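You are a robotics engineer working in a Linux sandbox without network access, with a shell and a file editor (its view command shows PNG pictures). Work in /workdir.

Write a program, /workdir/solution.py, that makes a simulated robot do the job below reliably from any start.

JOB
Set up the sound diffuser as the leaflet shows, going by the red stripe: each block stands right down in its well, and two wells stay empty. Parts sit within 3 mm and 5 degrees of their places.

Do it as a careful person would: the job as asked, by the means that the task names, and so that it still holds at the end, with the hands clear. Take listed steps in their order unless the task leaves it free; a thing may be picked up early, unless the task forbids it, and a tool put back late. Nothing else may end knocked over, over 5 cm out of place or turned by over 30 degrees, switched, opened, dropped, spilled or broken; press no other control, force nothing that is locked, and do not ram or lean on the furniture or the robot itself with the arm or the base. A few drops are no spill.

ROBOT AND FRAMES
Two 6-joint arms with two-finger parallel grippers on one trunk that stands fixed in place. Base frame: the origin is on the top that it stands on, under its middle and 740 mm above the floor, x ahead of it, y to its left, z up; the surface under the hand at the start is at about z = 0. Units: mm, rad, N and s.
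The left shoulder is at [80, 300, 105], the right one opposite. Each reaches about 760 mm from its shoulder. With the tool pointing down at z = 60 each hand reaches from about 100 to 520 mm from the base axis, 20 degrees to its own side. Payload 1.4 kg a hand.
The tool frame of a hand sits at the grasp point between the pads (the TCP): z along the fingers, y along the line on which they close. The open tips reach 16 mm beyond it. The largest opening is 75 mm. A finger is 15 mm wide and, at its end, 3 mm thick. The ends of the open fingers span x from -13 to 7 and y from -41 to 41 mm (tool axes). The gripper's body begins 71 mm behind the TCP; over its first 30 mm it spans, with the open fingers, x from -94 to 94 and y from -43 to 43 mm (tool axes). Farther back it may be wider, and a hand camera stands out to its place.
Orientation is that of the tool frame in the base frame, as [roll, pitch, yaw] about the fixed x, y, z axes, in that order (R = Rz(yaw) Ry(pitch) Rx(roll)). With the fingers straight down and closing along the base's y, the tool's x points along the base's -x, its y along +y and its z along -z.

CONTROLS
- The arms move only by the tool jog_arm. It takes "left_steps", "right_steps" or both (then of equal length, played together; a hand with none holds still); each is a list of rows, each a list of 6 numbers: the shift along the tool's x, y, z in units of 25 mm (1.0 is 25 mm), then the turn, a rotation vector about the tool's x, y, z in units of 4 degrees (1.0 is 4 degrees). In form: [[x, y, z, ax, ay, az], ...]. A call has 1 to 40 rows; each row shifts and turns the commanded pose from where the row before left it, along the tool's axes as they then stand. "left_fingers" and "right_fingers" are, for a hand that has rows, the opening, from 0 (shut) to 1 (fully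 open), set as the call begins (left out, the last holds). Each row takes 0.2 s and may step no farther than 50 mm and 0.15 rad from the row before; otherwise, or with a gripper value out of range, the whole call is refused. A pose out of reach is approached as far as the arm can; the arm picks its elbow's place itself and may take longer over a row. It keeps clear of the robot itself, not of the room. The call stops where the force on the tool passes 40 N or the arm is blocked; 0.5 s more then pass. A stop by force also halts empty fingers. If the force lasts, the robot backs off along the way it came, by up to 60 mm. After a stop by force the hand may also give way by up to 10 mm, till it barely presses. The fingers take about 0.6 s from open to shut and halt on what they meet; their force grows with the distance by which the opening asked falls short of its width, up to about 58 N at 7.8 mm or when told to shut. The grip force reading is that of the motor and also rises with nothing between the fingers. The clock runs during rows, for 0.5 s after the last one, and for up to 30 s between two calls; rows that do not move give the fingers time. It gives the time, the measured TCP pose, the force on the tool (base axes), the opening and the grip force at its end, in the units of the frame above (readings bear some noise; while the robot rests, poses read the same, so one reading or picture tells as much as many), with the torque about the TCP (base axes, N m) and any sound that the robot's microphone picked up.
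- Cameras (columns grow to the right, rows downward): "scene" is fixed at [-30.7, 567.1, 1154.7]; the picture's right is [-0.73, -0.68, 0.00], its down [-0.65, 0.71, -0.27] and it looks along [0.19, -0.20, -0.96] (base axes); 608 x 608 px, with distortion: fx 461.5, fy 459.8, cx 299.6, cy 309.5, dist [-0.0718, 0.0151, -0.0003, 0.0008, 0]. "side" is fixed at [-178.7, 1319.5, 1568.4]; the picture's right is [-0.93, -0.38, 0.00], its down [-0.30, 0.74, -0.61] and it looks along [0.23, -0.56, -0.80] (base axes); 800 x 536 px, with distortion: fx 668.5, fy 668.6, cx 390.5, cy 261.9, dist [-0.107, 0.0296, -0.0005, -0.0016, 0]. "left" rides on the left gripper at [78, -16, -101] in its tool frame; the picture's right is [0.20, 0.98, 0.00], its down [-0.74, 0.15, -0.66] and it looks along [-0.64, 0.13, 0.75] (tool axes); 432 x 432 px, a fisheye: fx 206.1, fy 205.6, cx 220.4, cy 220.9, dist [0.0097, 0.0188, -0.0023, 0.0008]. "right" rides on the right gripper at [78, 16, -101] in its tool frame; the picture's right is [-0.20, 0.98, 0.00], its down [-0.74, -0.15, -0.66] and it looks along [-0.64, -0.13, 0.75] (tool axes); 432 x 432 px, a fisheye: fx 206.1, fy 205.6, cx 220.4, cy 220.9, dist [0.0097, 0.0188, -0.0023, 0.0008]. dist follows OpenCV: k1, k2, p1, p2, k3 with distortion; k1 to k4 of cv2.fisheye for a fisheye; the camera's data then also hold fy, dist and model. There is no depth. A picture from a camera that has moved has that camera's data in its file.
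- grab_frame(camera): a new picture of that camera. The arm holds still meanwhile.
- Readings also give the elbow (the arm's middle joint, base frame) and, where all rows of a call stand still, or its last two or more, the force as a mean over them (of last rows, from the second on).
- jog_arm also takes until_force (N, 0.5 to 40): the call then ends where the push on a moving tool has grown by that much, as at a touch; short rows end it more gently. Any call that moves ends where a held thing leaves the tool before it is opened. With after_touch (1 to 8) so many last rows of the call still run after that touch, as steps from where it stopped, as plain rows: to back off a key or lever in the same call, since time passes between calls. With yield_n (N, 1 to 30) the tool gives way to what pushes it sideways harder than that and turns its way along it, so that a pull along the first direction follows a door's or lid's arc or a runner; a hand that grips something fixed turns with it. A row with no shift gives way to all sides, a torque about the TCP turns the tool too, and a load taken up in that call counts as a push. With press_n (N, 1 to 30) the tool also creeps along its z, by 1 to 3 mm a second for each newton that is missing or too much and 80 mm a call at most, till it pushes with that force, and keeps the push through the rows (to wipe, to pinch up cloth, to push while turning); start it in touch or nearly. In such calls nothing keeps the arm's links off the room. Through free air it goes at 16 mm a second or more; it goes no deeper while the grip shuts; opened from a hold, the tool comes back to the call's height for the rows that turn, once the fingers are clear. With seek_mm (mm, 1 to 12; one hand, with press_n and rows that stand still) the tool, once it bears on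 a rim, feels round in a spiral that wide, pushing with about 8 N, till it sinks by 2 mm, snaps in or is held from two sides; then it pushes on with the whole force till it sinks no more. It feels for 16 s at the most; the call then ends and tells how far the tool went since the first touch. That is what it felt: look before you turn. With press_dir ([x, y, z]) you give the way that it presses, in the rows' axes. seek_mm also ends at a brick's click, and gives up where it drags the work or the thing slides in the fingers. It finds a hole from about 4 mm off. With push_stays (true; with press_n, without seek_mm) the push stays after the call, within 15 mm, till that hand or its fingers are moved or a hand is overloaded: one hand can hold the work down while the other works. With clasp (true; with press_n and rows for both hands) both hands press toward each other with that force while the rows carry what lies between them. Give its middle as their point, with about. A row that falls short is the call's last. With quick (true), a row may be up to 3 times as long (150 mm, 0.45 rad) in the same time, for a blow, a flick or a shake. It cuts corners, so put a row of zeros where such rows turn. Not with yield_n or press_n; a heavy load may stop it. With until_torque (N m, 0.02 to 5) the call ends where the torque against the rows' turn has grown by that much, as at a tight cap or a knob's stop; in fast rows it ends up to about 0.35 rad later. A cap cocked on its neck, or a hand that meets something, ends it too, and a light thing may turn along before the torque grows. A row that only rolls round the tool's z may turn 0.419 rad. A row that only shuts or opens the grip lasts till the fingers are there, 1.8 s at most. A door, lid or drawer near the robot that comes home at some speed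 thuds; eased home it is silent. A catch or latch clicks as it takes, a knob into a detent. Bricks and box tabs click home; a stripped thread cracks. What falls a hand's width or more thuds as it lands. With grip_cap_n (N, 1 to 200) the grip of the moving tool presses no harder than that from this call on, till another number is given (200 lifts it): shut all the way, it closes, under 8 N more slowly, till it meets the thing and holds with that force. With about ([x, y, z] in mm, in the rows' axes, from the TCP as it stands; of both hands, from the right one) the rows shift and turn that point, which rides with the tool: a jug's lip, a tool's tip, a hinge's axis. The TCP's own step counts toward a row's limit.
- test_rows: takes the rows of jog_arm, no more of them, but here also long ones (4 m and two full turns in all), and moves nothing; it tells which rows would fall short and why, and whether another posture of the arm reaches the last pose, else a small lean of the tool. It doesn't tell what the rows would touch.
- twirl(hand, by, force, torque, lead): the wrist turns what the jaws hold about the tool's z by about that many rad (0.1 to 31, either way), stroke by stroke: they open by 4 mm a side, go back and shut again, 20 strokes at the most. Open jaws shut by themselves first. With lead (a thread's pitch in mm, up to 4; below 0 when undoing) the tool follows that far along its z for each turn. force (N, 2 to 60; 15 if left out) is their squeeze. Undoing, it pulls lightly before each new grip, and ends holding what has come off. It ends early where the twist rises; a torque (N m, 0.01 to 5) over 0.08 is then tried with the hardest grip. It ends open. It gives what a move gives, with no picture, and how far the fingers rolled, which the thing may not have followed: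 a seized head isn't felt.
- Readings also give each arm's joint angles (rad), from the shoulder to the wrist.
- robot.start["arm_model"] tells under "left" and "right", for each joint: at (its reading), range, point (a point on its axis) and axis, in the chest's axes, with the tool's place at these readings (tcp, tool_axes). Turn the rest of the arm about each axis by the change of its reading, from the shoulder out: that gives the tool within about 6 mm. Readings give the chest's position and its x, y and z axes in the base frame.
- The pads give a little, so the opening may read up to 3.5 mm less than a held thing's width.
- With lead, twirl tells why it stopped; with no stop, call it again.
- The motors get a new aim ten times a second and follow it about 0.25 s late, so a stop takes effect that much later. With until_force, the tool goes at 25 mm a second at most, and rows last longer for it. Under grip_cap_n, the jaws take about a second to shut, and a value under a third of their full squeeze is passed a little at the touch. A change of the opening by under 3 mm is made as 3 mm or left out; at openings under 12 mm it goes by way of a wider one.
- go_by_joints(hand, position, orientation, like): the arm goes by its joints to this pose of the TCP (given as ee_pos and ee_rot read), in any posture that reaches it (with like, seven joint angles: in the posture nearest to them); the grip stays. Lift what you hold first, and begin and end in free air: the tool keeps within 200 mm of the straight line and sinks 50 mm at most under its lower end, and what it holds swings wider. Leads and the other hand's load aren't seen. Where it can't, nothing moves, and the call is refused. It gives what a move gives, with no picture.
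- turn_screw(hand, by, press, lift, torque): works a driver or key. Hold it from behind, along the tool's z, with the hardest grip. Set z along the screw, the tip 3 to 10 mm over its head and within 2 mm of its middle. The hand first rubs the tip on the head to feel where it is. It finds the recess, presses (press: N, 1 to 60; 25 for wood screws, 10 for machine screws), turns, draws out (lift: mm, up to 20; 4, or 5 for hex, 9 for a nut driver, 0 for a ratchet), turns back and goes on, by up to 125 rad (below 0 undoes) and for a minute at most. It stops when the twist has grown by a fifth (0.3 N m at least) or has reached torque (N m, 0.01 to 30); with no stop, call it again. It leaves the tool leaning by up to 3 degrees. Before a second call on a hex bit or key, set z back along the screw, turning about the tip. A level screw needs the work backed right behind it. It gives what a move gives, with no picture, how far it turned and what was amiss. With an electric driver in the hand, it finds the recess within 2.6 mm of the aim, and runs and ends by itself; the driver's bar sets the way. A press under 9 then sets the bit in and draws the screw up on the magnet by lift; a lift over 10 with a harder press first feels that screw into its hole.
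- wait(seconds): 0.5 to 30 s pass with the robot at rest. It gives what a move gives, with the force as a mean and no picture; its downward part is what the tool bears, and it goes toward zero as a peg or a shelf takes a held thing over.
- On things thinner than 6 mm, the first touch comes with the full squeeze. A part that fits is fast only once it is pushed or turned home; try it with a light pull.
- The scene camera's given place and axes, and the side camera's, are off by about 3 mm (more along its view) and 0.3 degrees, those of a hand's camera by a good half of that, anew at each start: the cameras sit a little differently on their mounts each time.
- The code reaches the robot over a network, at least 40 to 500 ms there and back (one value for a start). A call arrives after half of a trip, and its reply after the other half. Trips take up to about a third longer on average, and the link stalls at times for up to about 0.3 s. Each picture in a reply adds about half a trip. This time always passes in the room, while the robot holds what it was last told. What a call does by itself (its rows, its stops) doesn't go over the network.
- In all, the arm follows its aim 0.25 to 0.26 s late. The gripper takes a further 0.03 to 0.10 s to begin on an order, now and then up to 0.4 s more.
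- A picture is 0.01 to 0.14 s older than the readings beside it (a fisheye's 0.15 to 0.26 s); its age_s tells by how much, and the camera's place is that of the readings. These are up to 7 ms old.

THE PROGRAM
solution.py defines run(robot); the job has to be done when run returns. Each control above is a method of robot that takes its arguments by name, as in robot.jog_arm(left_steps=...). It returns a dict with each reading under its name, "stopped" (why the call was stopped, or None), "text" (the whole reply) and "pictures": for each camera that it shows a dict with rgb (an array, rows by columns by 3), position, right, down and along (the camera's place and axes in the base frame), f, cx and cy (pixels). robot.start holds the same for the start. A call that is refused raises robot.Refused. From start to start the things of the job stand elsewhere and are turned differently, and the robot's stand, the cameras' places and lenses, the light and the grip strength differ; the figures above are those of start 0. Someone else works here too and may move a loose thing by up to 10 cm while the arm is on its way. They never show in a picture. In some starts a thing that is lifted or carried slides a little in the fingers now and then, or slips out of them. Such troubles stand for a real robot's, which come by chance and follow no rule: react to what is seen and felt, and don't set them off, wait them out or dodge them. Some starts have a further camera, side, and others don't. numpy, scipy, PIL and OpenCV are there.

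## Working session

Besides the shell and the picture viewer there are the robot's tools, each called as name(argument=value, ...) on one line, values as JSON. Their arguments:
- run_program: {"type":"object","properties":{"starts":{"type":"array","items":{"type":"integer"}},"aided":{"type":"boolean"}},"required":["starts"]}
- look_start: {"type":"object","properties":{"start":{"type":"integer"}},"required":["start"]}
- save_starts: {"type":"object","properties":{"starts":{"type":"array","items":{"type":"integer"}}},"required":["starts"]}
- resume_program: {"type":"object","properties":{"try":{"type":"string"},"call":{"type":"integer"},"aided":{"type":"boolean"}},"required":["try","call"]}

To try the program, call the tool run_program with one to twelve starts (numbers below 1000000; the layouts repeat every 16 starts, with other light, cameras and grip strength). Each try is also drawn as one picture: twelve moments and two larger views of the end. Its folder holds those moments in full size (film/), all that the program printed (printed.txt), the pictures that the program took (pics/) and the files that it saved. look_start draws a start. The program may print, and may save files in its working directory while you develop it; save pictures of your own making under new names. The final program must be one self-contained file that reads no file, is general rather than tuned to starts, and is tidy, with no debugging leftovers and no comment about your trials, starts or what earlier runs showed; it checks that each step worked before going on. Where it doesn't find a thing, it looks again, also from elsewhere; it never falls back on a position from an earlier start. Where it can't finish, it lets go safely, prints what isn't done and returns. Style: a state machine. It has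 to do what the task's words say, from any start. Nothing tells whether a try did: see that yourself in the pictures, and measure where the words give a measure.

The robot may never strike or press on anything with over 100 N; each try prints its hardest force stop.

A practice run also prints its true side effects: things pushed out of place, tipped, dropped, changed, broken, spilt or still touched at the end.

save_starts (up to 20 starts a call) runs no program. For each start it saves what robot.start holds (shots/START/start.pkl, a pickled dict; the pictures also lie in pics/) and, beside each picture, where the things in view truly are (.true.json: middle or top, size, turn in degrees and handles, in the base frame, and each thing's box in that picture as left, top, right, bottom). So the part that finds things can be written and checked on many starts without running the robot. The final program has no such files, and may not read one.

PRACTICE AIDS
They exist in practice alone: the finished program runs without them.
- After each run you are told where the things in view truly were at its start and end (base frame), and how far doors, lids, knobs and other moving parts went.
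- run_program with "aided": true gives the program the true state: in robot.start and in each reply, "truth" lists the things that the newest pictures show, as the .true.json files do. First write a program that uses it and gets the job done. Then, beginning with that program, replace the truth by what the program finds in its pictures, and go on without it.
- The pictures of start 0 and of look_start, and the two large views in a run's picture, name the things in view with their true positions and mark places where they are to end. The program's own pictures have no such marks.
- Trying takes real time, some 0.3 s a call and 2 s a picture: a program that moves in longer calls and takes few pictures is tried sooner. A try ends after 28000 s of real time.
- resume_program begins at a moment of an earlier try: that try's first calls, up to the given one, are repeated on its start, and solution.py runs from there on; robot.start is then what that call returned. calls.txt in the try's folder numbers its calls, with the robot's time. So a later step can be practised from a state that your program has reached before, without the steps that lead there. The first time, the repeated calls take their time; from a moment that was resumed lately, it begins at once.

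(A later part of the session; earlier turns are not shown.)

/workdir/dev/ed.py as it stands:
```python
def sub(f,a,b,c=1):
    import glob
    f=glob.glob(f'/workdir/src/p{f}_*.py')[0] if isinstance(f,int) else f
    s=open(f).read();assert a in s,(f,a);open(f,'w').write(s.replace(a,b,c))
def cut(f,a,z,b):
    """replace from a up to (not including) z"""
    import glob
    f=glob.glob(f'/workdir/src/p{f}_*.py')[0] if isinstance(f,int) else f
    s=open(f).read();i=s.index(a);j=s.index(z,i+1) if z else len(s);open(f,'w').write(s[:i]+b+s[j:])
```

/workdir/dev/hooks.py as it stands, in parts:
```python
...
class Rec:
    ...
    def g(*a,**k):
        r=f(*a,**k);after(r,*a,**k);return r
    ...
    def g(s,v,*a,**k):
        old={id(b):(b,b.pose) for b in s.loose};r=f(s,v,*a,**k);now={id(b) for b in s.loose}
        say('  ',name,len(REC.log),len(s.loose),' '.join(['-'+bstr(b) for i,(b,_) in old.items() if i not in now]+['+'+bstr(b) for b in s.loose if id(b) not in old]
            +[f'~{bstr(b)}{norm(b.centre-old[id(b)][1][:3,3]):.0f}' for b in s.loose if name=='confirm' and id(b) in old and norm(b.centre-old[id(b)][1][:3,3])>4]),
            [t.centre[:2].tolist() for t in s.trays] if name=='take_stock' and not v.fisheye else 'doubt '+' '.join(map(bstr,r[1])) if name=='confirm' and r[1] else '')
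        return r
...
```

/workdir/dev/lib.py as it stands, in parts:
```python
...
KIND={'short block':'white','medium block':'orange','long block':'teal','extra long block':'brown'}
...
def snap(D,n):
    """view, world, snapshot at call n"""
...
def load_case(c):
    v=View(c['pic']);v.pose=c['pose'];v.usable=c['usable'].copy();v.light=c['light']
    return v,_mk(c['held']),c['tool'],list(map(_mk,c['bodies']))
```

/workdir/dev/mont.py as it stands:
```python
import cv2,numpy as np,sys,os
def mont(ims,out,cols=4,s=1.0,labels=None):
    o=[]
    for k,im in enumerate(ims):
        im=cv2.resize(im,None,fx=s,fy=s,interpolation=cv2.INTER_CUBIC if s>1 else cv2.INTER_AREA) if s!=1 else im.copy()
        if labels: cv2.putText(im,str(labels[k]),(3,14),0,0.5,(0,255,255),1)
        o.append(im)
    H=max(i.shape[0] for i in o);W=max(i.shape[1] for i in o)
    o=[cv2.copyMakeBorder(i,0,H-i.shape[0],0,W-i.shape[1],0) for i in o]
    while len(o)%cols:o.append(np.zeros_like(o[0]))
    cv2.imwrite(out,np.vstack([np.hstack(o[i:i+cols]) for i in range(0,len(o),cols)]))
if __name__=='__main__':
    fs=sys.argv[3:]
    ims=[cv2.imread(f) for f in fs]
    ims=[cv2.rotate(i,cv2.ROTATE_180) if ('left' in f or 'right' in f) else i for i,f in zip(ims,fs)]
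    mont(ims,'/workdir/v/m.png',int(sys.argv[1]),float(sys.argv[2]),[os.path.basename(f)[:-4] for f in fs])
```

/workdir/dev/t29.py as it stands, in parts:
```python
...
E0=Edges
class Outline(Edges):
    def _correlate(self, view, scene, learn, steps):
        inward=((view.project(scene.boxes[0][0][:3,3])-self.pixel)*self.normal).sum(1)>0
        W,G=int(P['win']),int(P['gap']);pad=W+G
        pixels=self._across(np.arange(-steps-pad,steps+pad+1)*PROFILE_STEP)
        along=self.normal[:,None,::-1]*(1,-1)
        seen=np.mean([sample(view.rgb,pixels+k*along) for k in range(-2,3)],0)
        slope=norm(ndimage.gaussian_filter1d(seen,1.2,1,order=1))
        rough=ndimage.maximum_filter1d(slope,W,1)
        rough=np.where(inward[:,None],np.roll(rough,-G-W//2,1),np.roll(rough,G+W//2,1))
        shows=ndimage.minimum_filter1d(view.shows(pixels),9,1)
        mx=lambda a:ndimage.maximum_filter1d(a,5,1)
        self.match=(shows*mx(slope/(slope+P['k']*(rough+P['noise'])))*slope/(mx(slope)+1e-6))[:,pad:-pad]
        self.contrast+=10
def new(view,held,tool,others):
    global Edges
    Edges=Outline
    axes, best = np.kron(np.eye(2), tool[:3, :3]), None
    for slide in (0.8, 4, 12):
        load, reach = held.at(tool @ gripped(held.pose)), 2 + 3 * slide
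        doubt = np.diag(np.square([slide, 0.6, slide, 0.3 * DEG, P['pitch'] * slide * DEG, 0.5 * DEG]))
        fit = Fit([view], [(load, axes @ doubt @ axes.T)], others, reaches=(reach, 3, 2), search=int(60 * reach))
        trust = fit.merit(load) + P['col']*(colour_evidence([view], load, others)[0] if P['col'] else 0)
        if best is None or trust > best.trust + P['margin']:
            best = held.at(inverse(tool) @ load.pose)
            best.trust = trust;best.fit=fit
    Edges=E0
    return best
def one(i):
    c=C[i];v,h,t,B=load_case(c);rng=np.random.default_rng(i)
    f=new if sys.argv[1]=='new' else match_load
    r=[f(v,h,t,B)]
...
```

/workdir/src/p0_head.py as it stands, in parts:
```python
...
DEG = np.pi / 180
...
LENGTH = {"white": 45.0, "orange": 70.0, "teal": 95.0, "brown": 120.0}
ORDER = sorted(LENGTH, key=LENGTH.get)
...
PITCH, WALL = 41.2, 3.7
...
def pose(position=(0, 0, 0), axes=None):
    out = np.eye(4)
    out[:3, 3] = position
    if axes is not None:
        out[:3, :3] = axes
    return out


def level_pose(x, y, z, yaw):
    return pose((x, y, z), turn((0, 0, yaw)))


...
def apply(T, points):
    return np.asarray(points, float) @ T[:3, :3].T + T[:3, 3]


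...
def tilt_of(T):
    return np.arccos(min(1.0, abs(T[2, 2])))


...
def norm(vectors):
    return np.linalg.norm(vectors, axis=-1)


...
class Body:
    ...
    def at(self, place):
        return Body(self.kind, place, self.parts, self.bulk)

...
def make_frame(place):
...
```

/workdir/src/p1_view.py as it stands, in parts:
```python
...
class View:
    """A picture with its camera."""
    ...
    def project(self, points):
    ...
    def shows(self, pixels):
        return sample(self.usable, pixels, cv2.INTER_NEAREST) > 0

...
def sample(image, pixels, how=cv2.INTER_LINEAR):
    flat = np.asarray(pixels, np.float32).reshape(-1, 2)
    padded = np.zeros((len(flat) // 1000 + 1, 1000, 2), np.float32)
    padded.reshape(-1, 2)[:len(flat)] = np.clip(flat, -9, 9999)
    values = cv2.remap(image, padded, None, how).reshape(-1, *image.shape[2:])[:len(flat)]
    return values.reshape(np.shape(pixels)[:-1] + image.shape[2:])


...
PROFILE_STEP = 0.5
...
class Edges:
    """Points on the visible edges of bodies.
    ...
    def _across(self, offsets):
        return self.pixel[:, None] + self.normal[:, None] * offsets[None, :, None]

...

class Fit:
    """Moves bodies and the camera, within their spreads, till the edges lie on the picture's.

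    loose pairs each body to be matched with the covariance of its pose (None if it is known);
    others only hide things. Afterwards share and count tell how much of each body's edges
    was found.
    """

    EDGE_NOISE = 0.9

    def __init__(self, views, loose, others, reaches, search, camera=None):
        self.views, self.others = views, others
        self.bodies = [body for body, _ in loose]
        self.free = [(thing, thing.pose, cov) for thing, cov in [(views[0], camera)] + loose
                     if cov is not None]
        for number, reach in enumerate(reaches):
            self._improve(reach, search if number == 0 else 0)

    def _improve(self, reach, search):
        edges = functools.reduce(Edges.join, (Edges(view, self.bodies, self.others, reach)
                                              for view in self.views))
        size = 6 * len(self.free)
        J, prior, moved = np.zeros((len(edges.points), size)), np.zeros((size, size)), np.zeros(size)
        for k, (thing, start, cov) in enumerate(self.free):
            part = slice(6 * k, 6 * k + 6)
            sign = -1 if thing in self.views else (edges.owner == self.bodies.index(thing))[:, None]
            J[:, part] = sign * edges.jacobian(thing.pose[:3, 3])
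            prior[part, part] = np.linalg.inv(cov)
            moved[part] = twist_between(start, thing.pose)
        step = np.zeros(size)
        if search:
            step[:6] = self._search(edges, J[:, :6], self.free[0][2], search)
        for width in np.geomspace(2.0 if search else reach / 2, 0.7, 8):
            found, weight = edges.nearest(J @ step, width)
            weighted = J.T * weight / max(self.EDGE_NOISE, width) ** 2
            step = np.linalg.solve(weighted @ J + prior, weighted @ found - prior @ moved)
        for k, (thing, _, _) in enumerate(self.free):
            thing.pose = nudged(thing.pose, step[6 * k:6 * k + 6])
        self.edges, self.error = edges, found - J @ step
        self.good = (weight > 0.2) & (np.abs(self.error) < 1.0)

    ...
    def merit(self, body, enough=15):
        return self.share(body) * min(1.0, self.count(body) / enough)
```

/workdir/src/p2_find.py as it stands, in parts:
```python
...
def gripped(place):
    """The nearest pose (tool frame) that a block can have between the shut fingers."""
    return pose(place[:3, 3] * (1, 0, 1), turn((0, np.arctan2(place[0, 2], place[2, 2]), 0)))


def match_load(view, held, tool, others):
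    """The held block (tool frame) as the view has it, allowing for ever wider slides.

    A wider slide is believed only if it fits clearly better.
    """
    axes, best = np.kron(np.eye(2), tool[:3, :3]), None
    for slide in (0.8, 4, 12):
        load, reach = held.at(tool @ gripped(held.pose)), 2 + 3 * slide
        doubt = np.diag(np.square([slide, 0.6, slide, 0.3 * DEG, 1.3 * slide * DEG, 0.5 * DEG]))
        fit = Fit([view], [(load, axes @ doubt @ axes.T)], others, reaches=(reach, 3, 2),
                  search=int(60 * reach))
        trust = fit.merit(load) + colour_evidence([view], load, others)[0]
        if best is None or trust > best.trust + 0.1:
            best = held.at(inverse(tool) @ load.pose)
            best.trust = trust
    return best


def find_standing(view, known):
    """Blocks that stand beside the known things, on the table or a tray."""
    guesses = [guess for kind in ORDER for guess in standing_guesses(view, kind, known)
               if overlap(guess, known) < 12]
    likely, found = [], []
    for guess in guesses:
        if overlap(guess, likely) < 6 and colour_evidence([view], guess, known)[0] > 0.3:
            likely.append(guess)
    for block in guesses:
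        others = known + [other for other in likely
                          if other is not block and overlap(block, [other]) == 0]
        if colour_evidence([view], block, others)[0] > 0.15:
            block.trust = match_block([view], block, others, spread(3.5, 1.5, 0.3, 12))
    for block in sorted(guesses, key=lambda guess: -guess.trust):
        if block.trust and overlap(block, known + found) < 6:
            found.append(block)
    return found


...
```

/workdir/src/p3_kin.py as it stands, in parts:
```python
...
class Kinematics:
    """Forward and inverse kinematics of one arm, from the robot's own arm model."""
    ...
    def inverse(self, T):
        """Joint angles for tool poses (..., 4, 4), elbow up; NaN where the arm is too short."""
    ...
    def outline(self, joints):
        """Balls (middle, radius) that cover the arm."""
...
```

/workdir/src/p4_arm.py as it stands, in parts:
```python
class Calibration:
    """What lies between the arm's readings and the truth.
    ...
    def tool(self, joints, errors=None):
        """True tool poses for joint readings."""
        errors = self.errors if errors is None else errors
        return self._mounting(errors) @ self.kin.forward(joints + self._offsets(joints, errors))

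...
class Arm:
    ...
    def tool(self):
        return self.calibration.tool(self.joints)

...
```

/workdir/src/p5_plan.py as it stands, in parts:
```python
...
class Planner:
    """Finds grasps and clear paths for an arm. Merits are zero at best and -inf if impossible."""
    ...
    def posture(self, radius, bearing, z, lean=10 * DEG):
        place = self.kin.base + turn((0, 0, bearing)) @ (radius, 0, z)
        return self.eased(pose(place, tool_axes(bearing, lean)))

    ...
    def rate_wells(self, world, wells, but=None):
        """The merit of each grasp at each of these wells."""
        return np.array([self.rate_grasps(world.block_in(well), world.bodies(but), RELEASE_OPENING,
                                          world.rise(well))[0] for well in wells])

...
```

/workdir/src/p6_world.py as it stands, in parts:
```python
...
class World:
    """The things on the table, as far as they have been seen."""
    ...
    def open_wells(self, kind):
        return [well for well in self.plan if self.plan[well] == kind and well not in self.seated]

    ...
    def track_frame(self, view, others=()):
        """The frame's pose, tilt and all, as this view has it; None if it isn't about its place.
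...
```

```bash
cd /workdir && python3 - <<'E'
exec(open('/workdir/dev/ed.py').read())
sub(1,'''class Fit:
    """Moves bodies and the camera, within their spreads, till the edges lie on the picture's.

    loose pairs each body to be matched with the covariance of its pose (None if it is known);
    others only hide things. Afterwards share and count tell how much of each body's edges
    was found.
    """

    EDGE_NOISE = 0.9

    def __init__(self, views, loose, others, reaches, search, camera=None):
        self.views, self.others = views, others
''','''class Outline(Edges):
    """The edges of a block in the hand's uneven shade: wherever its smooth faces end."""

    def _correlate(self, view, scene, learn, steps):
        gap, depth = 5, 11
        pixels = self._across(np.arange(-steps - gap - depth, steps + gap + depth + 1)
                              * PROFILE_STEP)
        along = self.normal[:, None, ::-1] * (1, -1)
        seen = np.mean([sample(view.rgb, pixels + k * along) for k in range(-2, 3)], 0)
        slope = norm(ndimage.gaussian_filter1d(seen, 1.2, 1, order=1)) + 1e-6
        inward = ((view.project(self.points.mean(0)) - self.pixel) * self.normal).sum(1) > 0
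        rough, lag = ndimage.maximum_filter1d(slope, depth, 1), gap + depth // 2
        rough = np.where(inward[:, None], np.roll(rough, -lag, 1), np.roll(rough, lag, 1))
        clear, peak = ndimage.maximum_filter1d([slope / (slope + rough + 0.3), slope], 5, 2)
        match = clear * slope / peak * ndimage.minimum_filter1d(view.shows(pixels), 9, 1)
        self.match, self.contrast[:] = match[:, gap + depth:-gap - depth], np.inf


class Fit:
    """Moves bodies and a camera, within their spreads, till the edges lie on those of the views.

    loose pairs each body to be matched with the covariance of its pose (None if it is known);
    others only hide things. camera is the covariance of the first view's pose. Afterwards
    share and count tell how much of each body's edges was found.
    """

    EDGE_NOISE = 0.9

    def __init__(self, views, loose, others, reaches, search, camera=None, finder=Edges):
        self.views, self.others, self.finder = views, others, finder
''')
sub(1,"(Edges(view, self.bodies, self.others, reach)","(self.finder(view, self.bodies, self.others, reach)")
cut(2,"def match_load","def find_standing",'''def match_load(view, held, tool, others):
    """The held block (tool frame) as the view has it, allowing for ever wider slides.

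    A wider slide is believed only if it fits clearly better.
    """
    axes, best = np.kron(np.eye(2), tool[:3, :3]), None
    for slide in (0.8, 4, 12):
        load, reach = held.at(tool @ gripped(held.pose)), 2 + 3 * slide
        doubt = np.diag(np.square([slide, 0.6, slide, 0.3 * DEG, slide * DEG, 0.5 * DEG]))
        fit = Fit([view], [(load, axes @ doubt @ axes.T)], others, reaches=(reach, 3, 2),
                  search=int(60 * reach), finder=Outline)
        if best is None or fit.merit(load) > best.trust + 0.07:
            best = held.at(inverse(tool) @ load.pose)
            best.trust = fit.merit(load)
    return best


''')
E
cat dev/ed.py; grep -n "def find_standing" -B4 -A3 src/p2_find.py
cat > dev/t31.py <<'E'
exec(open('/workdir/dev/lib.py').read())
C=pickle.load(open('/workdir/dev/loads.pkl','rb'))
def one(i):
    c=C[i];v,h,t,B=load_case(c)
    if not c['truth']: return
    w=World();w.frame=B[0];w.trays=[b for b in B if b.kind=='tray']
    for b in B[len(B)-c['seated']:]:
        l=apply(inverse(w.frame.pose),b.centre);well=(round(l[0]/PITCH+1.5),round(2-l[1]/PITCH));w.plan[well]=b.kind;w.seated.append(well)
    rs=[h,match_load(v,h,t,B)]
    F=w.track_frame(v,[rs[1].at(t@rs[1].pose)])
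    fr=[x for x in c['truth'] if 'frame' in x['name']]
    if F is None or not fr: return
    TF=level_pose(*fr[0]['centre'][:2],0,(fr[0]['yaw']+90)*DEG)
    est=[TF@inverse(F)@t@r.pose for r in rs]
    tr=min(c['truth'],key=lambda x:norm(x['centre']-est[1][:3,3]))
    if norm(tr['centre']-est[1][:3,3])>30: return
    return i,[np.r_[e[:3,:3].T@(e[:3,3]-tr['centre']),tilt_of(e)/DEG-tr['tilt'],r.trust] for e,r in zip(est,rs)]
if 'pitch' in sys.argv:
    X=set()
    for c in C:
        fr=[x for x in c['truth'] or [] if 'frame' in x['name']]
        if not fr: continue
        TF=level_pose(*fr[0]['centre'][:2],0,(fr[0]['yaw']+90)*DEG)
        for x in c['truth']:
            if x['name'] in KIND and x['foot_top_z'][0]==25: X.add((c['run'],*apply(inverse(TF),x['centre'])[:2].round(1)))
    X=np.array([x[1:] for x in X]);g=np.c_[np.round(X[:,0]/41+.5)-.5,np.round(X[:,1]/41)]
    print(len(X),np.polyfit(g[:,0],X[:,0],1),np.polyfit(g[:,1],X[:,1],1));sys.exit()
for a in sys.argv[1:]: exec(a)
import multiprocessing as mp
with mp.Pool(2) as p: R=[r for r in p.map(one,range(0,len(C),3)) if r]
idx=[r[0] for r in R];R=np.array([r[1] for r in R]);print(sys.argv[1:])
for kind in ORDER:
    m=np.array([C[i]['held'][0]==kind for i in idx]);r=R[m]
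    print('  ',kind,m.sum(),'prior',np.median(r[:,0],0),'fit',np.median(r[:,1],0),'std',np.std(r[:,1],0))
E
python3 dev/t31.py pitch; python3 dev/t31.py; python3 dev/t31.py PITCH=41.5;  python3 dev/t31.py WALL=3.0; python3 dev/t31.py WALL=4.4
```

```text
def sub(f,a,b,c=1):
    import glob
    f=glob.glob(f'/workdir/src/p{f}_*.py')[0] if isinstance(f,int) else f
    s=open(f).read();assert a in s,(f,a);open(f,'w').write(s.replace(a,b,c))
def cut(f,a,z,b):
    """replace from a up to (not including) z"""
    import glob
    f=glob.glob(f'/workdir/src/p{f}_*.py')[0] if isinstance(f,int) else f
    s=open(f).read();i=s.index(a);j=s.index(z,i+1) if z else len(s);open(f,'w').write(s[:i]+b+s[j:])
166-            best.trust = fit.merit(load)
167-    return best
168-
169-
170:def find_standing(view, known):
171-    """Blocks that stand beside the known things, on the table or a tray."""
172-    guesses = [guess for kind in ORDER for guess in standing_guesses(view, kind, known)
173-               if overlap(guess, known) < 12]
226 [41.    0.03] [40.99 -0.02]
[]
   white 43 prior [ 0.8   0.13 -2.6  -0.59  0.  ] fit [ 1.17  0.27 -2.04  0.75  0.94] std [0.7  0.5  0.72 0.76 0.06]
   orange 28 prior [ 0.45  0.07 -1.19 -0.68  0.  ] fit [ 0.96  0.06 -1.28  0.13  0.95] std [0.58 0.36 0.5  0.57 0.04]
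   teal 28 prior [ 0.98  0.12 -0.67 -0.56  0.  ] fit [ 1.16 -0.08 -0.89  0.12  0.98] std [0.56 0.68 0.48 0.59 0.03]
   brown 13 prior [ 0.22 -0.24 -0.2  -0.35  0.  ] fit [ 0.75 -0.35 -0.19  0.08  0.96] std [0.54 0.55 0.76 0.36 0.07]
['PITCH=41.5']
   white 43 prior [ 0.5  -0.09 -2.16 -0.34  0.  ] fit [ 0.98  0.14 -1.27  0.76  0.94] std [0.77 0.69 0.71 0.73 0.06]
   orange 28 prior [ 0.12 -0.27 -0.72 -0.68  0.  ] fit [ 0.83 -0.3  -0.76  0.09  0.95] std [0.74 0.53 0.61 0.56 0.04]
   teal 28 prior [ 0.6   0.43  0.07 -0.46  0.  ] fit [ 0.92  0.15 -0.24  0.22  0.98] std [0.53 1.03 0.46 0.6  0.03]
   brown 13 prior [-0.44 -0.46  0.23 -0.21  0.  ] fit [ 0.21 -0.13  0.76  0.08  0.96] std [0.53 0.93 0.73 0.37 0.07]
['WALL=3.0']
   white 43 prior [ 0.84  0.13 -2.16 -0.61  0.  ] fit [ 1.28  0.26 -1.73  0.7   0.94] std [0.74 0.47 0.74 0.76 0.06]
   orange 28 prior [ 0.57  0.13 -1.01 -0.66  0.  ] fit [ 1.08  0.17 -1.14  0.12  0.95] std [0.6  0.38 0.52 0.57 0.04]
   teal 28 prior [ 0.99  0.05 -0.64 -0.57  0.  ] fit [ 1.22 -0.1  -0.68  0.13  0.98] std [0.53 0.61 0.47 0.61 0.03]
   brown 13 prior [ 0.23 -0.2  -0.16 -0.3   0.  ] fit [ 0.72 -0.2  -0.05  0.08  0.96] std [0.57 0.54 0.73 0.35 0.07]
['WALL=4.4']
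   white 43 prior [ 0.78  0.11 -2.94 -0.5   0.  ] fit [ 1.11  0.25 -2.42  0.7   0.94] std [0.69 0.52 0.7  0.75 0.06]
   orange 28 prior [ 0.47  0.06 -1.6  -0.67  0.  ] fit [ 0.92 -0.   -1.65  0.1   0.95] std [0.54 0.38 0.52 0.59 0.04]
   teal 28 prior [ 1.26  0.09 -1.06 -0.41  0.  ] fit [ 1.37 -0.08 -1.26 -0.01  0.98] std [0.6  0.67 0.48 0.59 0.03]
   brown 13 prior [ 0.28 -0.17 -0.25 -0.36  0.  ] fit [ 0.93 -0.18 -0.27  0.08  0.96] std [0.54 0.52 0.8  0.39 0.07]
```

```bash
cd /workdir && grep -n "class Outline" src/p1_view.py && grep -n "finder=Outline" src/p2_find.py; python3 dev/t31.py PITCH=41.0 PLATE_Z=25 WALL=3.0; python3 dev/t31.py PITCH=41.0 PLATE_Z=25 WALL=3.0 RIM_Z=40.5;  python3 dev/t31.py PITCH=41.0 PLATE_Z=25 WALL=3.7 RIM_Z=41
```

```text
324:class Outline(Edges):
163:                  search=int(60 * reach), finder=Outline)
['PITCH=41.0', 'PLATE_Z=25', 'WALL=3.0']
   white 43 prior [ 0.91  0.31 -2.06 -0.61  0.  ] fit [ 1.3   0.36 -1.65  0.89  0.94] std [0.69 0.48 0.76 0.84 0.06]
   orange 28 prior [ 0.65  0.2  -0.97 -0.66  0.  ] fit [ 1.17  0.17 -0.93  0.15  0.95] std [0.57 0.36 0.45 0.6  0.04]
   teal 28 prior [ 1.16 -0.   -0.78 -0.63  0.  ] fit [ 1.25 -0.1  -0.7   0.1   0.98] std [0.59 0.47 0.57 0.65 0.03]
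   brown 13 prior [ 0.44 -0.19 -0.25 -0.3   0.  ] fit [ 1.08 -0.19 -0.34  0.06  0.96] std [0.6  0.43 0.75 0.34 0.07]
['PITCH=41.0', 'PLATE_Z=25', 'WALL=3.0', 'RIM_Z=40.5']
   white 43 prior [ 0.97  0.35 -1.3  -0.64  0.  ] fit [ 1.44  0.39 -0.87  0.87  0.94] std [0.76 0.51 0.8  0.79 0.06]
   orange 28 prior [ 0.81  0.25 -0.37 -0.69  0.  ] fit [ 1.39  0.24 -0.51  0.11  0.95] std [0.63 0.36 0.46 0.58 0.04]
   teal 28 prior [ 1.11 -0.02 -0.47 -0.64  0.  ] fit [ 1.2  -0.14 -0.41  0.19  0.98] std [0.58 0.44 0.61 0.64 0.03]
   brown 13 prior [ 0.57 -0.24 -0.21 -0.32  0.  ] fit [ 1.1  -0.18 -0.13  0.1   0.96] std [0.6  0.42 0.73 0.34 0.07]
['PITCH=41.0', 'PLATE_Z=25', 'WALL=3.7', 'RIM_Z=41']
   white 43 prior [ 0.99  0.36 -1.32 -0.62  0.  ] fit [ 1.41  0.37 -0.89  0.82  0.94] std [0.73 0.5  0.79 0.77 0.06]
   orange 28 prior [ 0.67  0.26 -0.4  -0.68  0.  ] fit [ 1.34  0.2  -0.53  0.07  0.95] std [0.62 0.34 0.47 0.57 0.04]
   teal 28 prior [ 1.02 -0.01 -0.45 -0.63  0.  ] fit [ 1.12 -0.11 -0.36  0.22  0.98] std [0.59 0.46 0.63 0.63 0.03]
   brown 13 prior [ 0.6  -0.17 -0.16 -0.34  0.  ] fit [ 1.2  -0.21 -0.24  0.01  0.96] std [0.59 0.43 0.76 0.34 0.07]
```

```bash
cd /workdir && python3 - <<'E'
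exec(open('/workdir/dev/ed.py').read())
cut(1,"class Outline","class Fit:",'''class Outline(Edges):
    """The edges of a block in the hand's uneven shade: wherever its smooth faces end."""

    ROUNDING = 0.2  # pixels by which a rounded edge seems to lie inside a sharp one
    GAP, DEPTH = 5, 11  # the stretch inside an edge that has to be smooth, in profile steps

    def _correlate(self, view, scene, learn, steps):
        margin, lag = self.GAP + self.DEPTH, self.GAP + self.DEPTH // 2
        towards = (view.project(self.points.mean(0)) - self.pixel) * self.normal
        inward = np.sign(towards.sum(1, keepdims=True))
        pixels = self._across(np.arange(-steps - margin, steps + margin + 1) * PROFILE_STEP)
        pixels += (self.ROUNDING * inward * self.normal)[:, None]
        along = self.normal[:, None, ::-1] * (1, -1)
        seen = np.mean([sample(view.rgb, pixels + k * along) for k in range(-2, 3)], 0)
        slope = norm(ndimage.gaussian_filter1d(seen, 1.2, 1, order=1)) + 1e-6
        rough = ndimage.maximum_filter1d(slope, self.DEPTH, 1)
        rough = np.where(inward > 0, np.roll(rough, -lag, 1), np.roll(rough, lag, 1))
        clear, peak = ndimage.maximum_filter1d([slope / (slope + rough + 0.3), slope], 5, 2)
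        match = clear * slope / peak * ndimage.minimum_filter1d(view.shows(pixels), 9, 1)
        self.match, self.contrast[:] = match[:, margin:-margin], np.inf


''')
E
python3 dev/t31.py; python3 dev/t31.py Outline.ROUNDING=0.35
```

```text
[]
   white 43 prior [ 0.8   0.14 -2.59 -0.59  0.  ] fit [ 0.99  0.23 -1.74  0.62  0.94] std [0.62 0.48 0.64 0.72 0.06]
   orange 28 prior [ 0.45  0.07 -1.18 -0.68  0.  ] fit [ 0.67  0.04 -1.   -0.23  0.95] std [0.59 0.37 0.59 0.51 0.05]
   teal 28 prior [ 0.97  0.13 -0.66 -0.57  0.  ] fit [ 0.84 -0.13 -0.54  0.12  0.98] std [0.54 0.68 0.49 0.58 0.03]
   brown 13 prior [ 0.17 -0.26 -0.18 -0.35  0.  ] fit [ 0.35 -0.38  0.07  0.11  0.97] std [0.54 0.56 0.8  0.36 0.07]
['Outline.ROUNDING=0.35']
   white 43 prior [ 0.8   0.12 -2.59 -0.59  0.  ] fit [ 0.81  0.19 -1.46  0.53  0.94] std [0.6  0.48 0.63 0.7  0.06]
   orange 28 prior [ 0.45  0.07 -1.18 -0.68  0.  ] fit [ 0.42 -0.   -0.68 -0.23  0.95] std [0.55 0.38 0.52 0.5  0.04]
   teal 28 prior [ 0.97  0.13 -0.65 -0.57  0.  ] fit [ 0.44 -0.16 -0.24  0.15  0.98] std [0.55 0.7  0.5  0.57 0.04]
   brown 13 prior [ 0.17 -0.27 -0.17 -0.35  0.  ] fit [ 0.06 -0.4   0.26  0.11  0.96] std [0.56 0.56 0.82 0.36 0.06]
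```

```bash
cd /workdir && sed -i 's/ROUNDING = 0.2 /ROUNDING = 0.35 /' src/p1_view.py && grep -v '   move\|   cal\|   aim\|fingers' runs/020_start21/log.txt | sed -n '1,75p' | cut -c1-260; cat runs/020_start21/printed.txt | tail -5
```

```text
WITHDRAW 2 -> find_frame 
FIND_FRAME 6 -> calibrate 
   leaflet bw.bo otowb wb.tw twbot [489.9 398.1  59.3]
   leaflet bw.bo otowb wb.tw twbot [493.2 399.3  56. ]
   leaflet bw.bo otowb wb.tw twbot [491.8 397.7  57.7]
CALIBRATE 29 -> read_plan 
READ_PLAN 29 -> survey 
   confirm 29 0  
   take_stock 29 17 +w(185,88,28|1,0|1.6) +w(184,-181,28|3,0|1.6) +w(185,-114,28|1,0|1.6) +w(187,566,28|-1,0|1.5) +w(187,500,28|-4,0|1.4) +o(184,22,40|-7,0|1.7) +o(187,633,40|5,0|1.6) +o(187,700,40|4,0|1.4) +t(255,-80,53|2,0|1.8) +t(255,-147,52|-5,0|1.8) +t(25
   confirm 32 17  
   take_stock 32 17  
   confirm 34 17  
   take_stock 34 17  
   confirm 36 17  
   take_stock 36 17  
   confirm 38 17  
   take_stock 38 17  
   confirm 40 17 ~o(179,20,40|-2,0|1.4)5 
   take_stock 40 17  
   confirm 42 17  
   take_stock 42 17  
SURVEY 42 -> search 
   confirm 55 17  
   examine 55 17  
   confirm 62 17  
   examine 62 17  
   confirm 77 17  
   examine 77 18 +o(187,434,40|-3,1|1.4) 
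SEARCH 77 -> choose 
CHOOSE 77 -> approach w(187,501,27|-5,0|1.5) (0, 1) grasp [ 0.  -0.  19.5] lean 4 head 175 gap [7.]
   confirm 80 18  
APPROACH 80 -> take w(186,500,27|-5,0|1.9) (0, 1) grasp [ 0.  -0.  19.5] lean 4 head 175 gap [6.1]
TAKE 83 -> carry 
CARRY 85 -> gauge 
   load 86 [-1.5  0.  20.7] 4.1 -> [-2.5 -0.2 20.1] 4.5 d 1.3 trust 1.15 20/0.57 16/0.46 14/0.40
GAUGE 86 -> align 
ALIGN 88 -> insert 
INSERT 89 -> release 
   seats 92 1 1
RELEASE 92 -> choose 
CHOOSE 92 -> approach w(183,87,28|2,0|1.6) (1, 3) grasp [ 0.   0.  19.5] lean 0 head -178 gap [6.6]
   confirm 96 17 ~o(184,19,40|-4,0|1.7)5 
APPROACH 96 -> take w(184,88,27|1,0|1.8) (1, 3) grasp [ 0.   0.  19.5] lean 0 head -179 gap [7.1]
TAKE 99 -> carry 
CARRY 101 -> gauge 
   load 102 [-0.3  0.  20. ] -0.0 -> [-1.2  0.3 19.5] -1.5 d 1.8 trust 1.64 35/0.97 26/0.74 21/0.47
GAUGE 102 -> align 
ALIGN 104 -> insert 
INSERT 105 -> release 
   seats 108 1 2
RELEASE 108 -> choose 
CHOOSE 108 -> approach w(183,-113,28|0,0|1.5) (2, 0) grasp [ 0.   0.  19.5] lean 12 head -90 gap [5.8]
   confirm 111 16  
APPROACH 111 -> missed 
MISSED 111 -> search 
   confirm 124 16  
   examine 124 16  
SEARCH 124 -> choose 
CHOOSE 124 -> approach w(187,568,28|-2,0|1.5) (2, 4) grasp [ 0.   0.  19.5] lean 0 head 178 gap [6.4]
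   confirm 128 16  
APPROACH 128 -> take w(186,567,27|-3,0|1.7) (2, 4) grasp [ 0.   0.  19.5] lean 0 head 177 gap [7.1]
TAKE 131 -> carry 
DROP 135 white [216.4 155.7  86. ] True
DROPPED 136 -> search 
   seats 150 3 2
   confirm 150 15  
   examine 150 16 +w(221,163,61|-4,1|1.8) 
SEARCH 150 -> choose 
CHOOSE 150 -> approach w(221,163,61|-4,1|1.8) (3, 1) grasp [ 0.   0.  19.5] lean 1 head -94 gap [12.3]
   confirm 153 16  
APPROACH 153 -> take w(220,163,62|-4,1|1.6) (3, 1) grasp [ 0.   0.  19.5] lean 1 head -94 gap [12.7]
TAKE 156 -> carry 
CARRY 157 -> gauge 
   load 158 [ 1.3 -0.  20.4] -0.2 -> [ 0.9  0.  21.1] -2.0 d 1.8 trust 1.40 29/0.78 14/0.37 16/0.41
GAUGE 158 -> align 
Done: all 18 blocks stand in their wells.
END t 1700.8 calls 537 real 2082 cpu 197
```

```bash
cd /workdir && grep -n "MISSED" -B6 -A14 runs/020_start21/log.txt | tail -22 | cut -c1-220; sed -n 110,124p runs/020_start22/log.txt | cut -c1-200; grep -n "REARRANGE" -A45 runs/020_start22/log.txt | cut -c1-200
```

```text
--
304-RELEASE 251 -> choose 
305-CHOOSE 251 -> approach o(185,19,40|-5,0|1.5) (1, 2) grasp [-7.  0. 32.] lean 20 head -5 gap [6.8]
306-   fingers 48.0 49.2 0.1 [0.14, -0.39, -0.47]
307-   move 253 t 846.4 [178.7  19.6 113.5] err [ 0.3 -0.6  0.   0.2 -0.  -0.2] F [0.5, -2.0, 0.3] w 49.2 
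308-   confirm 254 9 -o(185,19,40|-5,0|1.5) 
309-APPROACH 254 -> missed 
310:MISSED 254 -> search 
311-   move 255 t 852.8 [202.3 158.5 199.3] err [ 0.9 -0.1 -0.7  0.2  0.   0. ] F [-0.1, 1.0, 0.2] w 49.2 
312-   move 258 t 861.4 [111.7 492.6 200. ] err [-0.  -0.5  0.  -0.1  0.  -0.1] F [0.0, -0.4, -0.2] w 49.2 
313-   move 262 t 875.0 [294.4  48.1 195.2] err [0.4 2.  0.1 0.  0.  0.3] F [-0.7, 1.3, -1.3] w 49.2 
314-   move 264 t 879.8 [185.6  18.9 193.8] err [ 0.2 -0.6 -1.2  0.1 -0.1 -0. ] F [0.1, -0.6, 0.7] w 49.2 
315-   move 266 t 884.6 [ 93.1 -45.  193.7] err [-0.  -1.3 -1.2  0.   0.   0. ] F [1.3, -1.6, 1.1] w 49.2 
316-   confirm 267 9  
317-   examine 267 10 +o(204,67,40|-11,0|1.4) 
318-SEARCH 267 -> choose 
319-CHOOSE 267 -> approach o(204,67,40|-11,0|1.4) (1, 2) grasp [ 0.  0. 32.] lean 16 head 169 gap [23.8]
320-   fingers 48.0 49.2 0.1 [-0.14, -1.49, 0.82]
321-   move 270 t 902.2 [203.4  68.4 114.9] err [-1.   0.8  0.4  0.1  0.2  0.1] F [-0.2, 1.4, -1.1] w 49.2 
322-   confirm 271 10  
323-APPROACH 271 -> take o(203,68,40|-11,0|1.5) (1, 2) grasp [ 0.  0. 32.] lean 16 head 169 gap [25.]
324-   move 272 t 906.0 [203.4  67.9 108.9] err [-0.1 -0.1 -0.   0.2 -0.1 -0. ] F [-0.1, -0.5, 0.6] w 49.2 
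DROP 84 white [ 180.5 -116.    41.5] False
   fingers 48.0 47.9 0.1 [-1.41, 5.13, -2.05]
DROPPED 85 -> search 
   move 86 t 298.6 [200.5 158.4 201.2] err [-0.8 -0.2  1.3 -0.1 -0.2  0.2] F [1.2, -1.8, 1.1] w 47.9 
   move 89 t 307.0 [111.9 492.6 198.9] err [ 0.2 -0.5 -1.2 -0.4 -0.1 -0.2] F [0.5, 0.8, -0.4] w 47.9 
   move 93 t 321.1 [ 294.  -107.   192.3] err [-0.2  0.1 -2.7  0.2 -0.1  0.1] F [0.4, 0.4, 0.0] w 47.9 
   move 95 t 325.7 [ 182.8 -117.8  195.2] err [-0.2  1.2  0.1  0.2 -0.1  0. ] F [-0.2, 4.6, -3.4] w 47.9 
   !! 97 jog_arm {'left hand out of reach, approached as far as the arm can': 'row 9 (row 9: the arm would meet the other arm; short by 6.0 mm and 0.035 rad)'}
   move 97 t 328.3 [  81.1 -172.9  199.2] err [-2.1 -3.6  4.5 -1.  -0.  -0.1] F [-1.2, 7.4, -4.7] w 47.9 FAILED
   confirm 97 15  
   examine 97 16 +w(180,-114,28|1,1|1.7) 
SEARCH 97 -> choose 
CHOOSE 97 -> approach w(178,84,28|4,0|1.7) (2, 4) grasp [ 0.   0.  19.5] lean 0 head -176 gap [5.7]
   fingers 48.0 47.9 0.0 [0.19, 2.08, -1.33]
   move 100 t 345.0 [174.5  82.9  86.5] err [-3.6 -1.3 -3.   0.3  0.4 -0. ] F [-0.6, 0.8, -1.5] w 47.9 
618:REARRANGE 456 -> approach b(263,447,30|-26,90|1.9) None grasp [-7. -0.  0.] lean 35 head 85 gap [11.4]
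619-   fingers 48.0 46.2 0.2 [-0.67, 0.56, -1.01]
620-   move 458 t 1376.4 [263.3 447.1  80.8] err [ 1.  -0.   1.4  0.  -0.4 -0.1] F [-2.2, -1.5, 0.0] w 46.2 
621-   confirm 459 1  
622-APPROACH 459 -> take b(262,447,30|-38,89|1.7) None grasp [-7. -0.  0.] lean 36 head 86 gap [10.7]
623-   move 460 t 1380.2 [262.9 448.1  74.3] err [ 1.7  0.4  0.7  0.2 -0.4  0. ] F [-0.1, 0.1, 0.3] w 46.2 
624-   move 461 t 1384.0 [262.5 447.7  37.6] err [ 0.3  0.1  1.   0.1 -0.3 -0. ] F [-0.9, -1.7, 0.7] w 46.2 
625-   fingers 0 35.4 50.7 [-0.66, -1.52, 0.46]
626-TAKE 462 -> carry 
627-CARRY 462 -> park 
628-   move 463 t 1395.4 [ 38.1 553.2  86.2] err [-0.1  1.1  1.1  0.3 -0.1  0. ] F [0.6, 0.3, 0.1] w 35.4 
629-PARK 463 -> gauge b(42,559,60|-26,0|0.0) lean 55
630-   load 464 [-4.5  0.   6.7] -55.1 -> [15.2 -0.4 22.5] -54.8 d 25.4 trust 1.69 26/0.67 26/0.67 49/0.78
631-   move 465 t 1399.8 [ 38.9 574.5  90.1] err [ 0.5 -3.3 -6.5 -1.2 -0.2  0.1] F [0.1, -0.2, -0.7] w 35.4 
632-   load 466 [-4.5  0.   6.7] -55.1 -> [14.8 -0.4 22.7] -55.3 d 25.2 trust 1.66 26/0.67 26/0.67 49/0.78
633-GAUGE 466 -> carry 
634-CARRY 466 -> park 
635-   move 467 t 1408.9 [ 47.6 548.7 106. ] err [ 0.3 -1.7 -4.2 -0.9 -0.1 -0.1] F [1.0, 1.8, 0.0] w 35.4 
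636-PARK 467 -> gauge b(42,559,60|34,0|0.0) lean 55
637-   load 468 [14.8 -0.4 22.7] -55.3 -> [15.8 -0.5 22.1] -55.3 d 1.3 trust 1.81 62/0.97 63/0.98 63/0.98
638-GAUGE 468 -> set_down 
639-   move 469 t 1413.7 [ 46.3 551.6  84.6] err [-0.2  0.1  1.  -0.1  0.1 -0.1] F [0.5, -0.3, 1.7] w 35.4 
640-   fingers 46.0 46.2 0.0 [1.71, 0.62, 1.08]
641-   move 471 t 1418.7 [ 45.1 550.4 114.3] err [-1.5 -1.  -1.3 -0.3  0.1  0.2] F [-0.4, -0.1, -1.8] w 46.2 
642-   confirm 472 1  
643-SET_DOWN 472 -> choose 
644-CHOOSE 472 -> approach b(42,559,58|33,0|1.9) (1, 4) grasp [ 0.  0. 51.] lean 16 head 123 gap [25.]
645-   fingers 48.0 46.2 0.0 [0.39, -0.44, -0.93]
646-   move 474 t 1426.3 [ 42.3 559.9 151.8] err [ 0.2  0.9  0.6 -0.  -0.1  0.1] F [-0.1, -0.2, -0.5] w 46.2 
647-   confirm 475 1  
648-APPROACH 475 -> take b(42,562,59|33,0|1.9) (1, 4) grasp [ 0.  0. 51.] lean 16 head 123 gap [25.]
649-   move 476 t 1429.9 [ 42.1 563.4 148.1] err [-0.2  1.   1.4  0.2  0.   0.1] F [-0.7, 0.1, 0.8] w 46.2 
650-   move 477 t 1431.3 [ 42.1 562.8 127.3] err [-0.1  0.   1.1 -0.1  0.1 -0.1] F [-0.2, 0.6, 0.6] w 46.2 
651-   move 478 t 1434.7 [ 43.1 562.2 110.1] err [ 0.8 -0.2  0.2  0.  -0.1  0.1] F [0.0, 0.1, 0.2] w 46.2 
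652-   fingers 0 35.4 50.9 [0.06, -1.04, 0.09]
653-TAKE 479 -> carry 
654-   move 481 t 1447.3 [213.3 188.7 266.1] err [-1.5  1.  -1.1  0.5  0.4 -0.3] F [0.3, 0.6, -0.8] w 35.4 
655-CARRY 481 -> gauge 
656-   load 482 [13.6  0.  49.4] -16.0 -> [13.3  0.3 49.9] -15.9 d 0.9 trust 1.41 45/0.76 45/0.76 46/0.77
657-   aim 482 True [ -4.3  -0.8 133. ] 238/0.87/0.84 [258.3 257.4] 0.4
658-GAUGE 482 -> align 
659-   move 483 t 1451.3 [217.8 188.1 265.5] err [-1.1  0.1 -0.9  0.5  0.4 -0.3] F [-0.3, 0.5, -1.9] w 35.4 
660-   aim 484 True [ -1.7   1.7 131.3] 227/0.85/0.84 [257.9 256.9] 0.2
661-   move 485 t 1453.9 [233.8 176.6 233.9] err [-0.  -0.6  2.1 -0.6 -0.4 -0.2] F [0.6, -0.3, 1.5] w 35.4 
662-   move 486 t 1455.9 [237.7 174.  190.8] err [ 0.8 -0.9  0.6  0.1  0.2 -0.1] F [3.7, -1.1, 3.0] w 35.4 
663-   move 487 t 1459.7 [237.9 173.7 154.6] err [ 0.5 -0.8  0.1  0.   0.  -0.2] F [0.2, -0.1, -2.0] w 35.4 
```

```bash
cd /workdir && python3 - <<'E'
exec(open('/workdir/dev/lib.py').read())
d=pickle.load(open('shots/0/start.pkl','rb'))
kin=Kinematics(d,'right');cal=Calibration(kin,View(d['pictures']['right']).pose);pl=Planner(cal)
for r,b in ((200,-80),(260,-80),(300,-80),(300,-60),(340,-60)):
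    q=pl.posture(r,b*DEG,200);print(r,b,kin.outline(q)[[10,20,30,50,60,89]].round().tolist())
E
grep -h "APPROACH.*take w(1[78].,-1[78]" runs/01[789]*/log.txt runs/020*/log.txt | cut -c1-120
```

```text
200 -80 [[64.0, -320.0, 105.0, 50.0], [53.0, -261.0, 362.0, 65.0], [95.0, -497.0, 442.0, 45.0], [98.0, -513.0, 353.0, 60.0], [100.0, -525.0, 285.0, 85.0], [62.0, -402.0, 286.0, 45.0]]
260 -80 [[64.0, -320.0, 105.0, 50.0], [63.0, -318.0, 369.0, 65.0], [106.0, -556.0, 443.0, 45.0], [109.0, -572.0, 354.0, 60.0], [111.0, -584.0, 285.0, 85.0], [73.0, -460.0, 287.0, 45.0]]
300 -80 [[64.0, -320.0, 105.0, 50.0], [70.0, -358.0, 366.0, 65.0], [113.0, -595.0, 443.0, 45.0], [115.0, -611.0, 355.0, 60.0], [118.0, -623.0, 286.0, 85.0], [80.0, -500.0, 287.0, 45.0]]
300 -60 [[70.0, -317.0, 105.0, 50.0], [90.0, -351.0, 366.0, 65.0], [210.0, -559.0, 443.0, 45.0], [218.0, -573.0, 355.0, 60.0], [225.0, -584.0, 286.0, 85.0], [147.0, -481.0, 287.0, 45.0]]
340 -60 [[70.0, -317.0, 105.0, 50.0], [108.0, -383.0, 358.0, 65.0], [227.0, -588.0, 444.0, 45.0], [236.0, -604.0, 356.0, 60.0], [244.0, -617.0, 287.0, 85.0], [166.0, -514.0, 285.0, 45.0]]
APPROACH 111 -> take w(174,-180,28|6,0|2.4) (3, 1) grasp [ 0.   7.  19.5] lean 16 head -84 gap [7.4]
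APPROACH 43 -> take w(176,-183,28|6,0|2.3) (3, 1) grasp [ 0.   0.  19.5] lean 16 head -84 gap [6.8]
APPROACH 115 -> take w(187,-176,27|6,0|2.7) (3, 1) grasp [ 0.   0.  19.5] lean 16 head -84 gap [5.4]
APPROACH 109 -> take w(180,-171,27|5,0|2.7) (2, 4) grasp [ 0.  -0.  19.5] lean 16 head -85 gap [6.]
APPROACH 135 -> take w(182,-175,27|5,0|2.7) (3, 1) grasp [ 0.   0.  19.5] lean 16 head -85 gap [5.6]
APPROACH 133 -> take w(182,-171,27|5,0|2.9) (1, 3) grasp [ 0.   7.  19.5] lean 16 head -85 gap [6.6]
APPROACH 78 -> take w(178,-179,26|6,0|2.8) (3, 1) grasp [ 0.   7.  19.5] lean 16 head -84 gap [5.]
APPROACH 92 -> take w(184,-187,27|5,0|2.9) (1, 3) grasp [ 0.   7.  19.5] lean 16 head -85 gap [6.4]
APPROACH 112 -> take w(181,-177,26|5,0|2.8) (1, 3) grasp [ 0.   7.  19.5] lean 16 head -85 gap [7.1]
APPROACH 76 -> take w(183,-179,27|5,0|2.7) (3, 1) grasp [ 0.   7.  19.5] lean 16 head -85 gap [5.7]
APPROACH 92 -> take w(180,-180,27|6,0|2.9) (2, 4) grasp [ 0.   7.  19.5] lean 16 head -84 gap [6.8]
APPROACH 97 -> take w(174,-176,27|5,0|2.8) (3, 1) grasp [ 0.   7.  19.5] lean 16 head -85 gap [5.5]
APPROACH 61 -> take w(183,-186,27|5,0|1.7) (3, 1) grasp [ 0.   7.  19.5] lean 16 head -85 gap [6.5]
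APPROACH 119 -> take w(183,-183,27|6,0|1.9) (3, 1) grasp [ 0.   7.  19.5] lean 16 head -84 gap [6.]
APPROACH 169 -> take w(183,-181,28|6,0|1.7) (2, 4) grasp [ 0.  -0.  19.5] lean 16 head -84 gap [5.8]
APPROACH 61 -> take w(180,-184,27|6,0|1.7) (2, 0) grasp [ 0.   7.  19.5] lean 16 head -84 gap [6.7]
```

View /workdir/runs/020_start22/film.png

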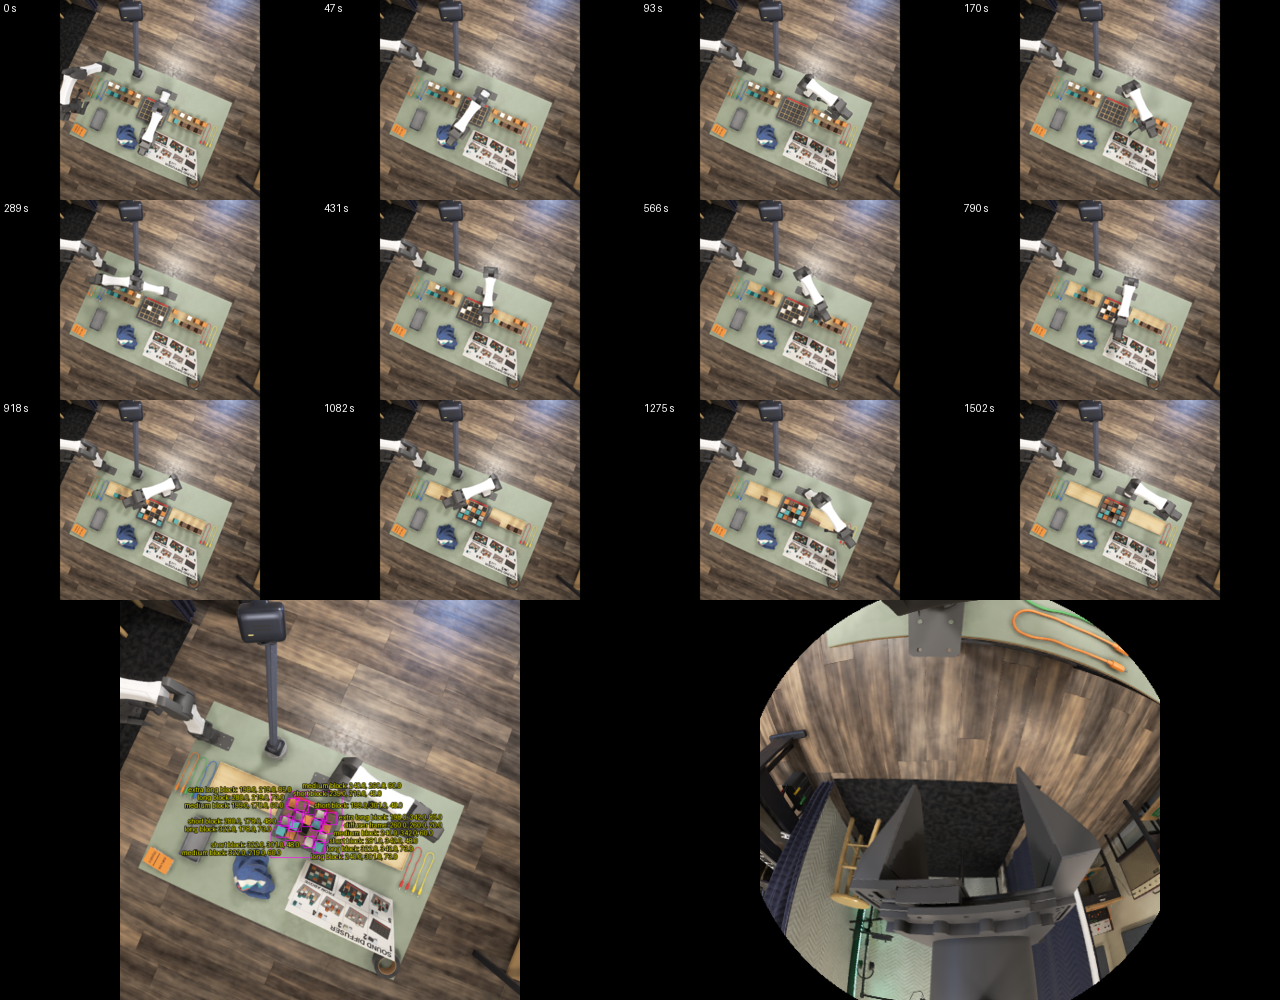

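```bash
cd /workdir && cat > dev/t32.py <<'E'
import pickle,glob,sys,numpy as np
for r in sorted(glob.glob('/workdir/runs/'+sys.argv[1]+'*')):
    try: D=pickle.load(open(r+'/log.pkl','rb'))
    except Exception: continue
    if not D['log'] or not isinstance(D['log'][0],tuple): continue
    last=D['start'].get('truth');out=[];grip=False
    for n,(f,k,e) in enumerate(D['log'],1):
        if 'left_width' in e and e['left_width']<40: grip=True
        t=e.get('truth')
        if not t: continue
        if last and len(t)==len(last):
            for a,b in zip(last,t):
                if a['name']==b['name'] and np.linalg.norm(np.subtract(a['centre'],b['centre']))>6 and (a['foot_top_z'][0]<6 and b['foot_top_z'][0]<6) and (not grip or 'frame' in a['name']): out.append((n,a['name'],a['centre'],b['centre'],a['yaw'],b['yaw']))
        last=t;grip=False
    print(r[-12:],out[:4])
E
python3 dev/t32.py 0[12]
cat > dev/t33.py <<'E'
exec(open('/workdir/dev/lib.py').read())
D=load('020_start20');n=[s['n'] for s in D['snaps'] if 'approach' in s['by']][0]
v,w,s=snap(D,n);pl=Planner(s['cal']);loose=list(w.loose)
for x,y,yaw in ((260,260,0),(235,260,0),(220,260,8),(220,260,-8),(205,260,0),(180,260,0),(160,240,0),(350,250,15)):
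    w.frame=make_frame(level_pose(x,y,0,yaw*DEG));w.seated=[];o=[]
    for kind in ORDER:
        w.loose=[b for b in loose if LENGTH[b.kind]>LENGTH[kind]]
        ws=w.open_wells(kind);w.seated+=ws
        for well in ws:
            w.seated.remove(well);m=pl.rate_wells(w,[well])[0];w.seated.append(well)
            if m.max()<-12: o.append(f'{kind[0]}{well[0]}{well[1]}:{m.max():.0f}/{np.isfinite(m).sum()}')
    print(x,y,yaw,o)
E
python3 dev/t33.py
```

```text
s/010_start4 []
s/011_start4 []
s/012_start0 []
s/012_start1 []
/012_start10 []
s/012_start2 []
s/013_start0 []
s/014_start0 []
s/015_start0 []
s/016_start0 []
s/016_start1 []
/017_start10 []
s/017_start2 []
s/017_start3 []
s/017_start5 []
/018_start11 []
/018_start12 []
s/018_start6 []
s/018_start7 [(153, 'medium block', [181.0, 700.0, 40.0], [192.0, 705.0, 45.0], -90.0, -88.0), (154, 'medium block', [192.0, 705.0, 45.0], [180.0, 698.0, 40.0], -88.0, -81.0)]
s/018_start8 []
s/018_start9 []
/019_start13 []
/019_start14 []
/019_start15 []
/019_start16 [(178, 'medium block', [181.0, 633.0, 40.0], [135.0, 631.0, 27.0], -86.0, -115.0), (178, 'extra long block', [251.0, 665.0, 65.0], [194.0, 689.0, 28.0], -84.0, 0.0), (189, 'long block', [259.0, -77.0, 55.0], [251.0, -78.0, 53.0], -86.0, -86.0)]
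/019_start17 []
/019_start18 [(217, 'extra long block', [239.0, 672.0, 67.0], [239.0, 666.0, 65.0], -89.0, -89.0)]
/020_start19 []
/020_start20 []
/020_start21 [(253, 'medium block', [181.0, 21.0, 40.0], [201.0, 68.0, 40.0], -94.0, -100.0)]
/020_start22 []
260 260 0 []
235 260 0 ['b03:-13/52']
220 260 8 ['t11:-14/42', 'b00:-14/13', 'b03:-16/41']
220 260 -8 ['b03:-16/33']
205 260 0 ['t11:-15/17', 'b00:-16/2', 'b03:-24/11']
180 260 0 ['w01:-20/6', 'o10:-12/24', 't11:-inf/0', 'b00:-inf/0', 'b03:-24/10']
160 240 0 ['w01:-inf/0', 'o10:-inf/0', 't11:-24/9', 'b00:-inf/0', 'b03:-12/24']
350 250 15 []
```

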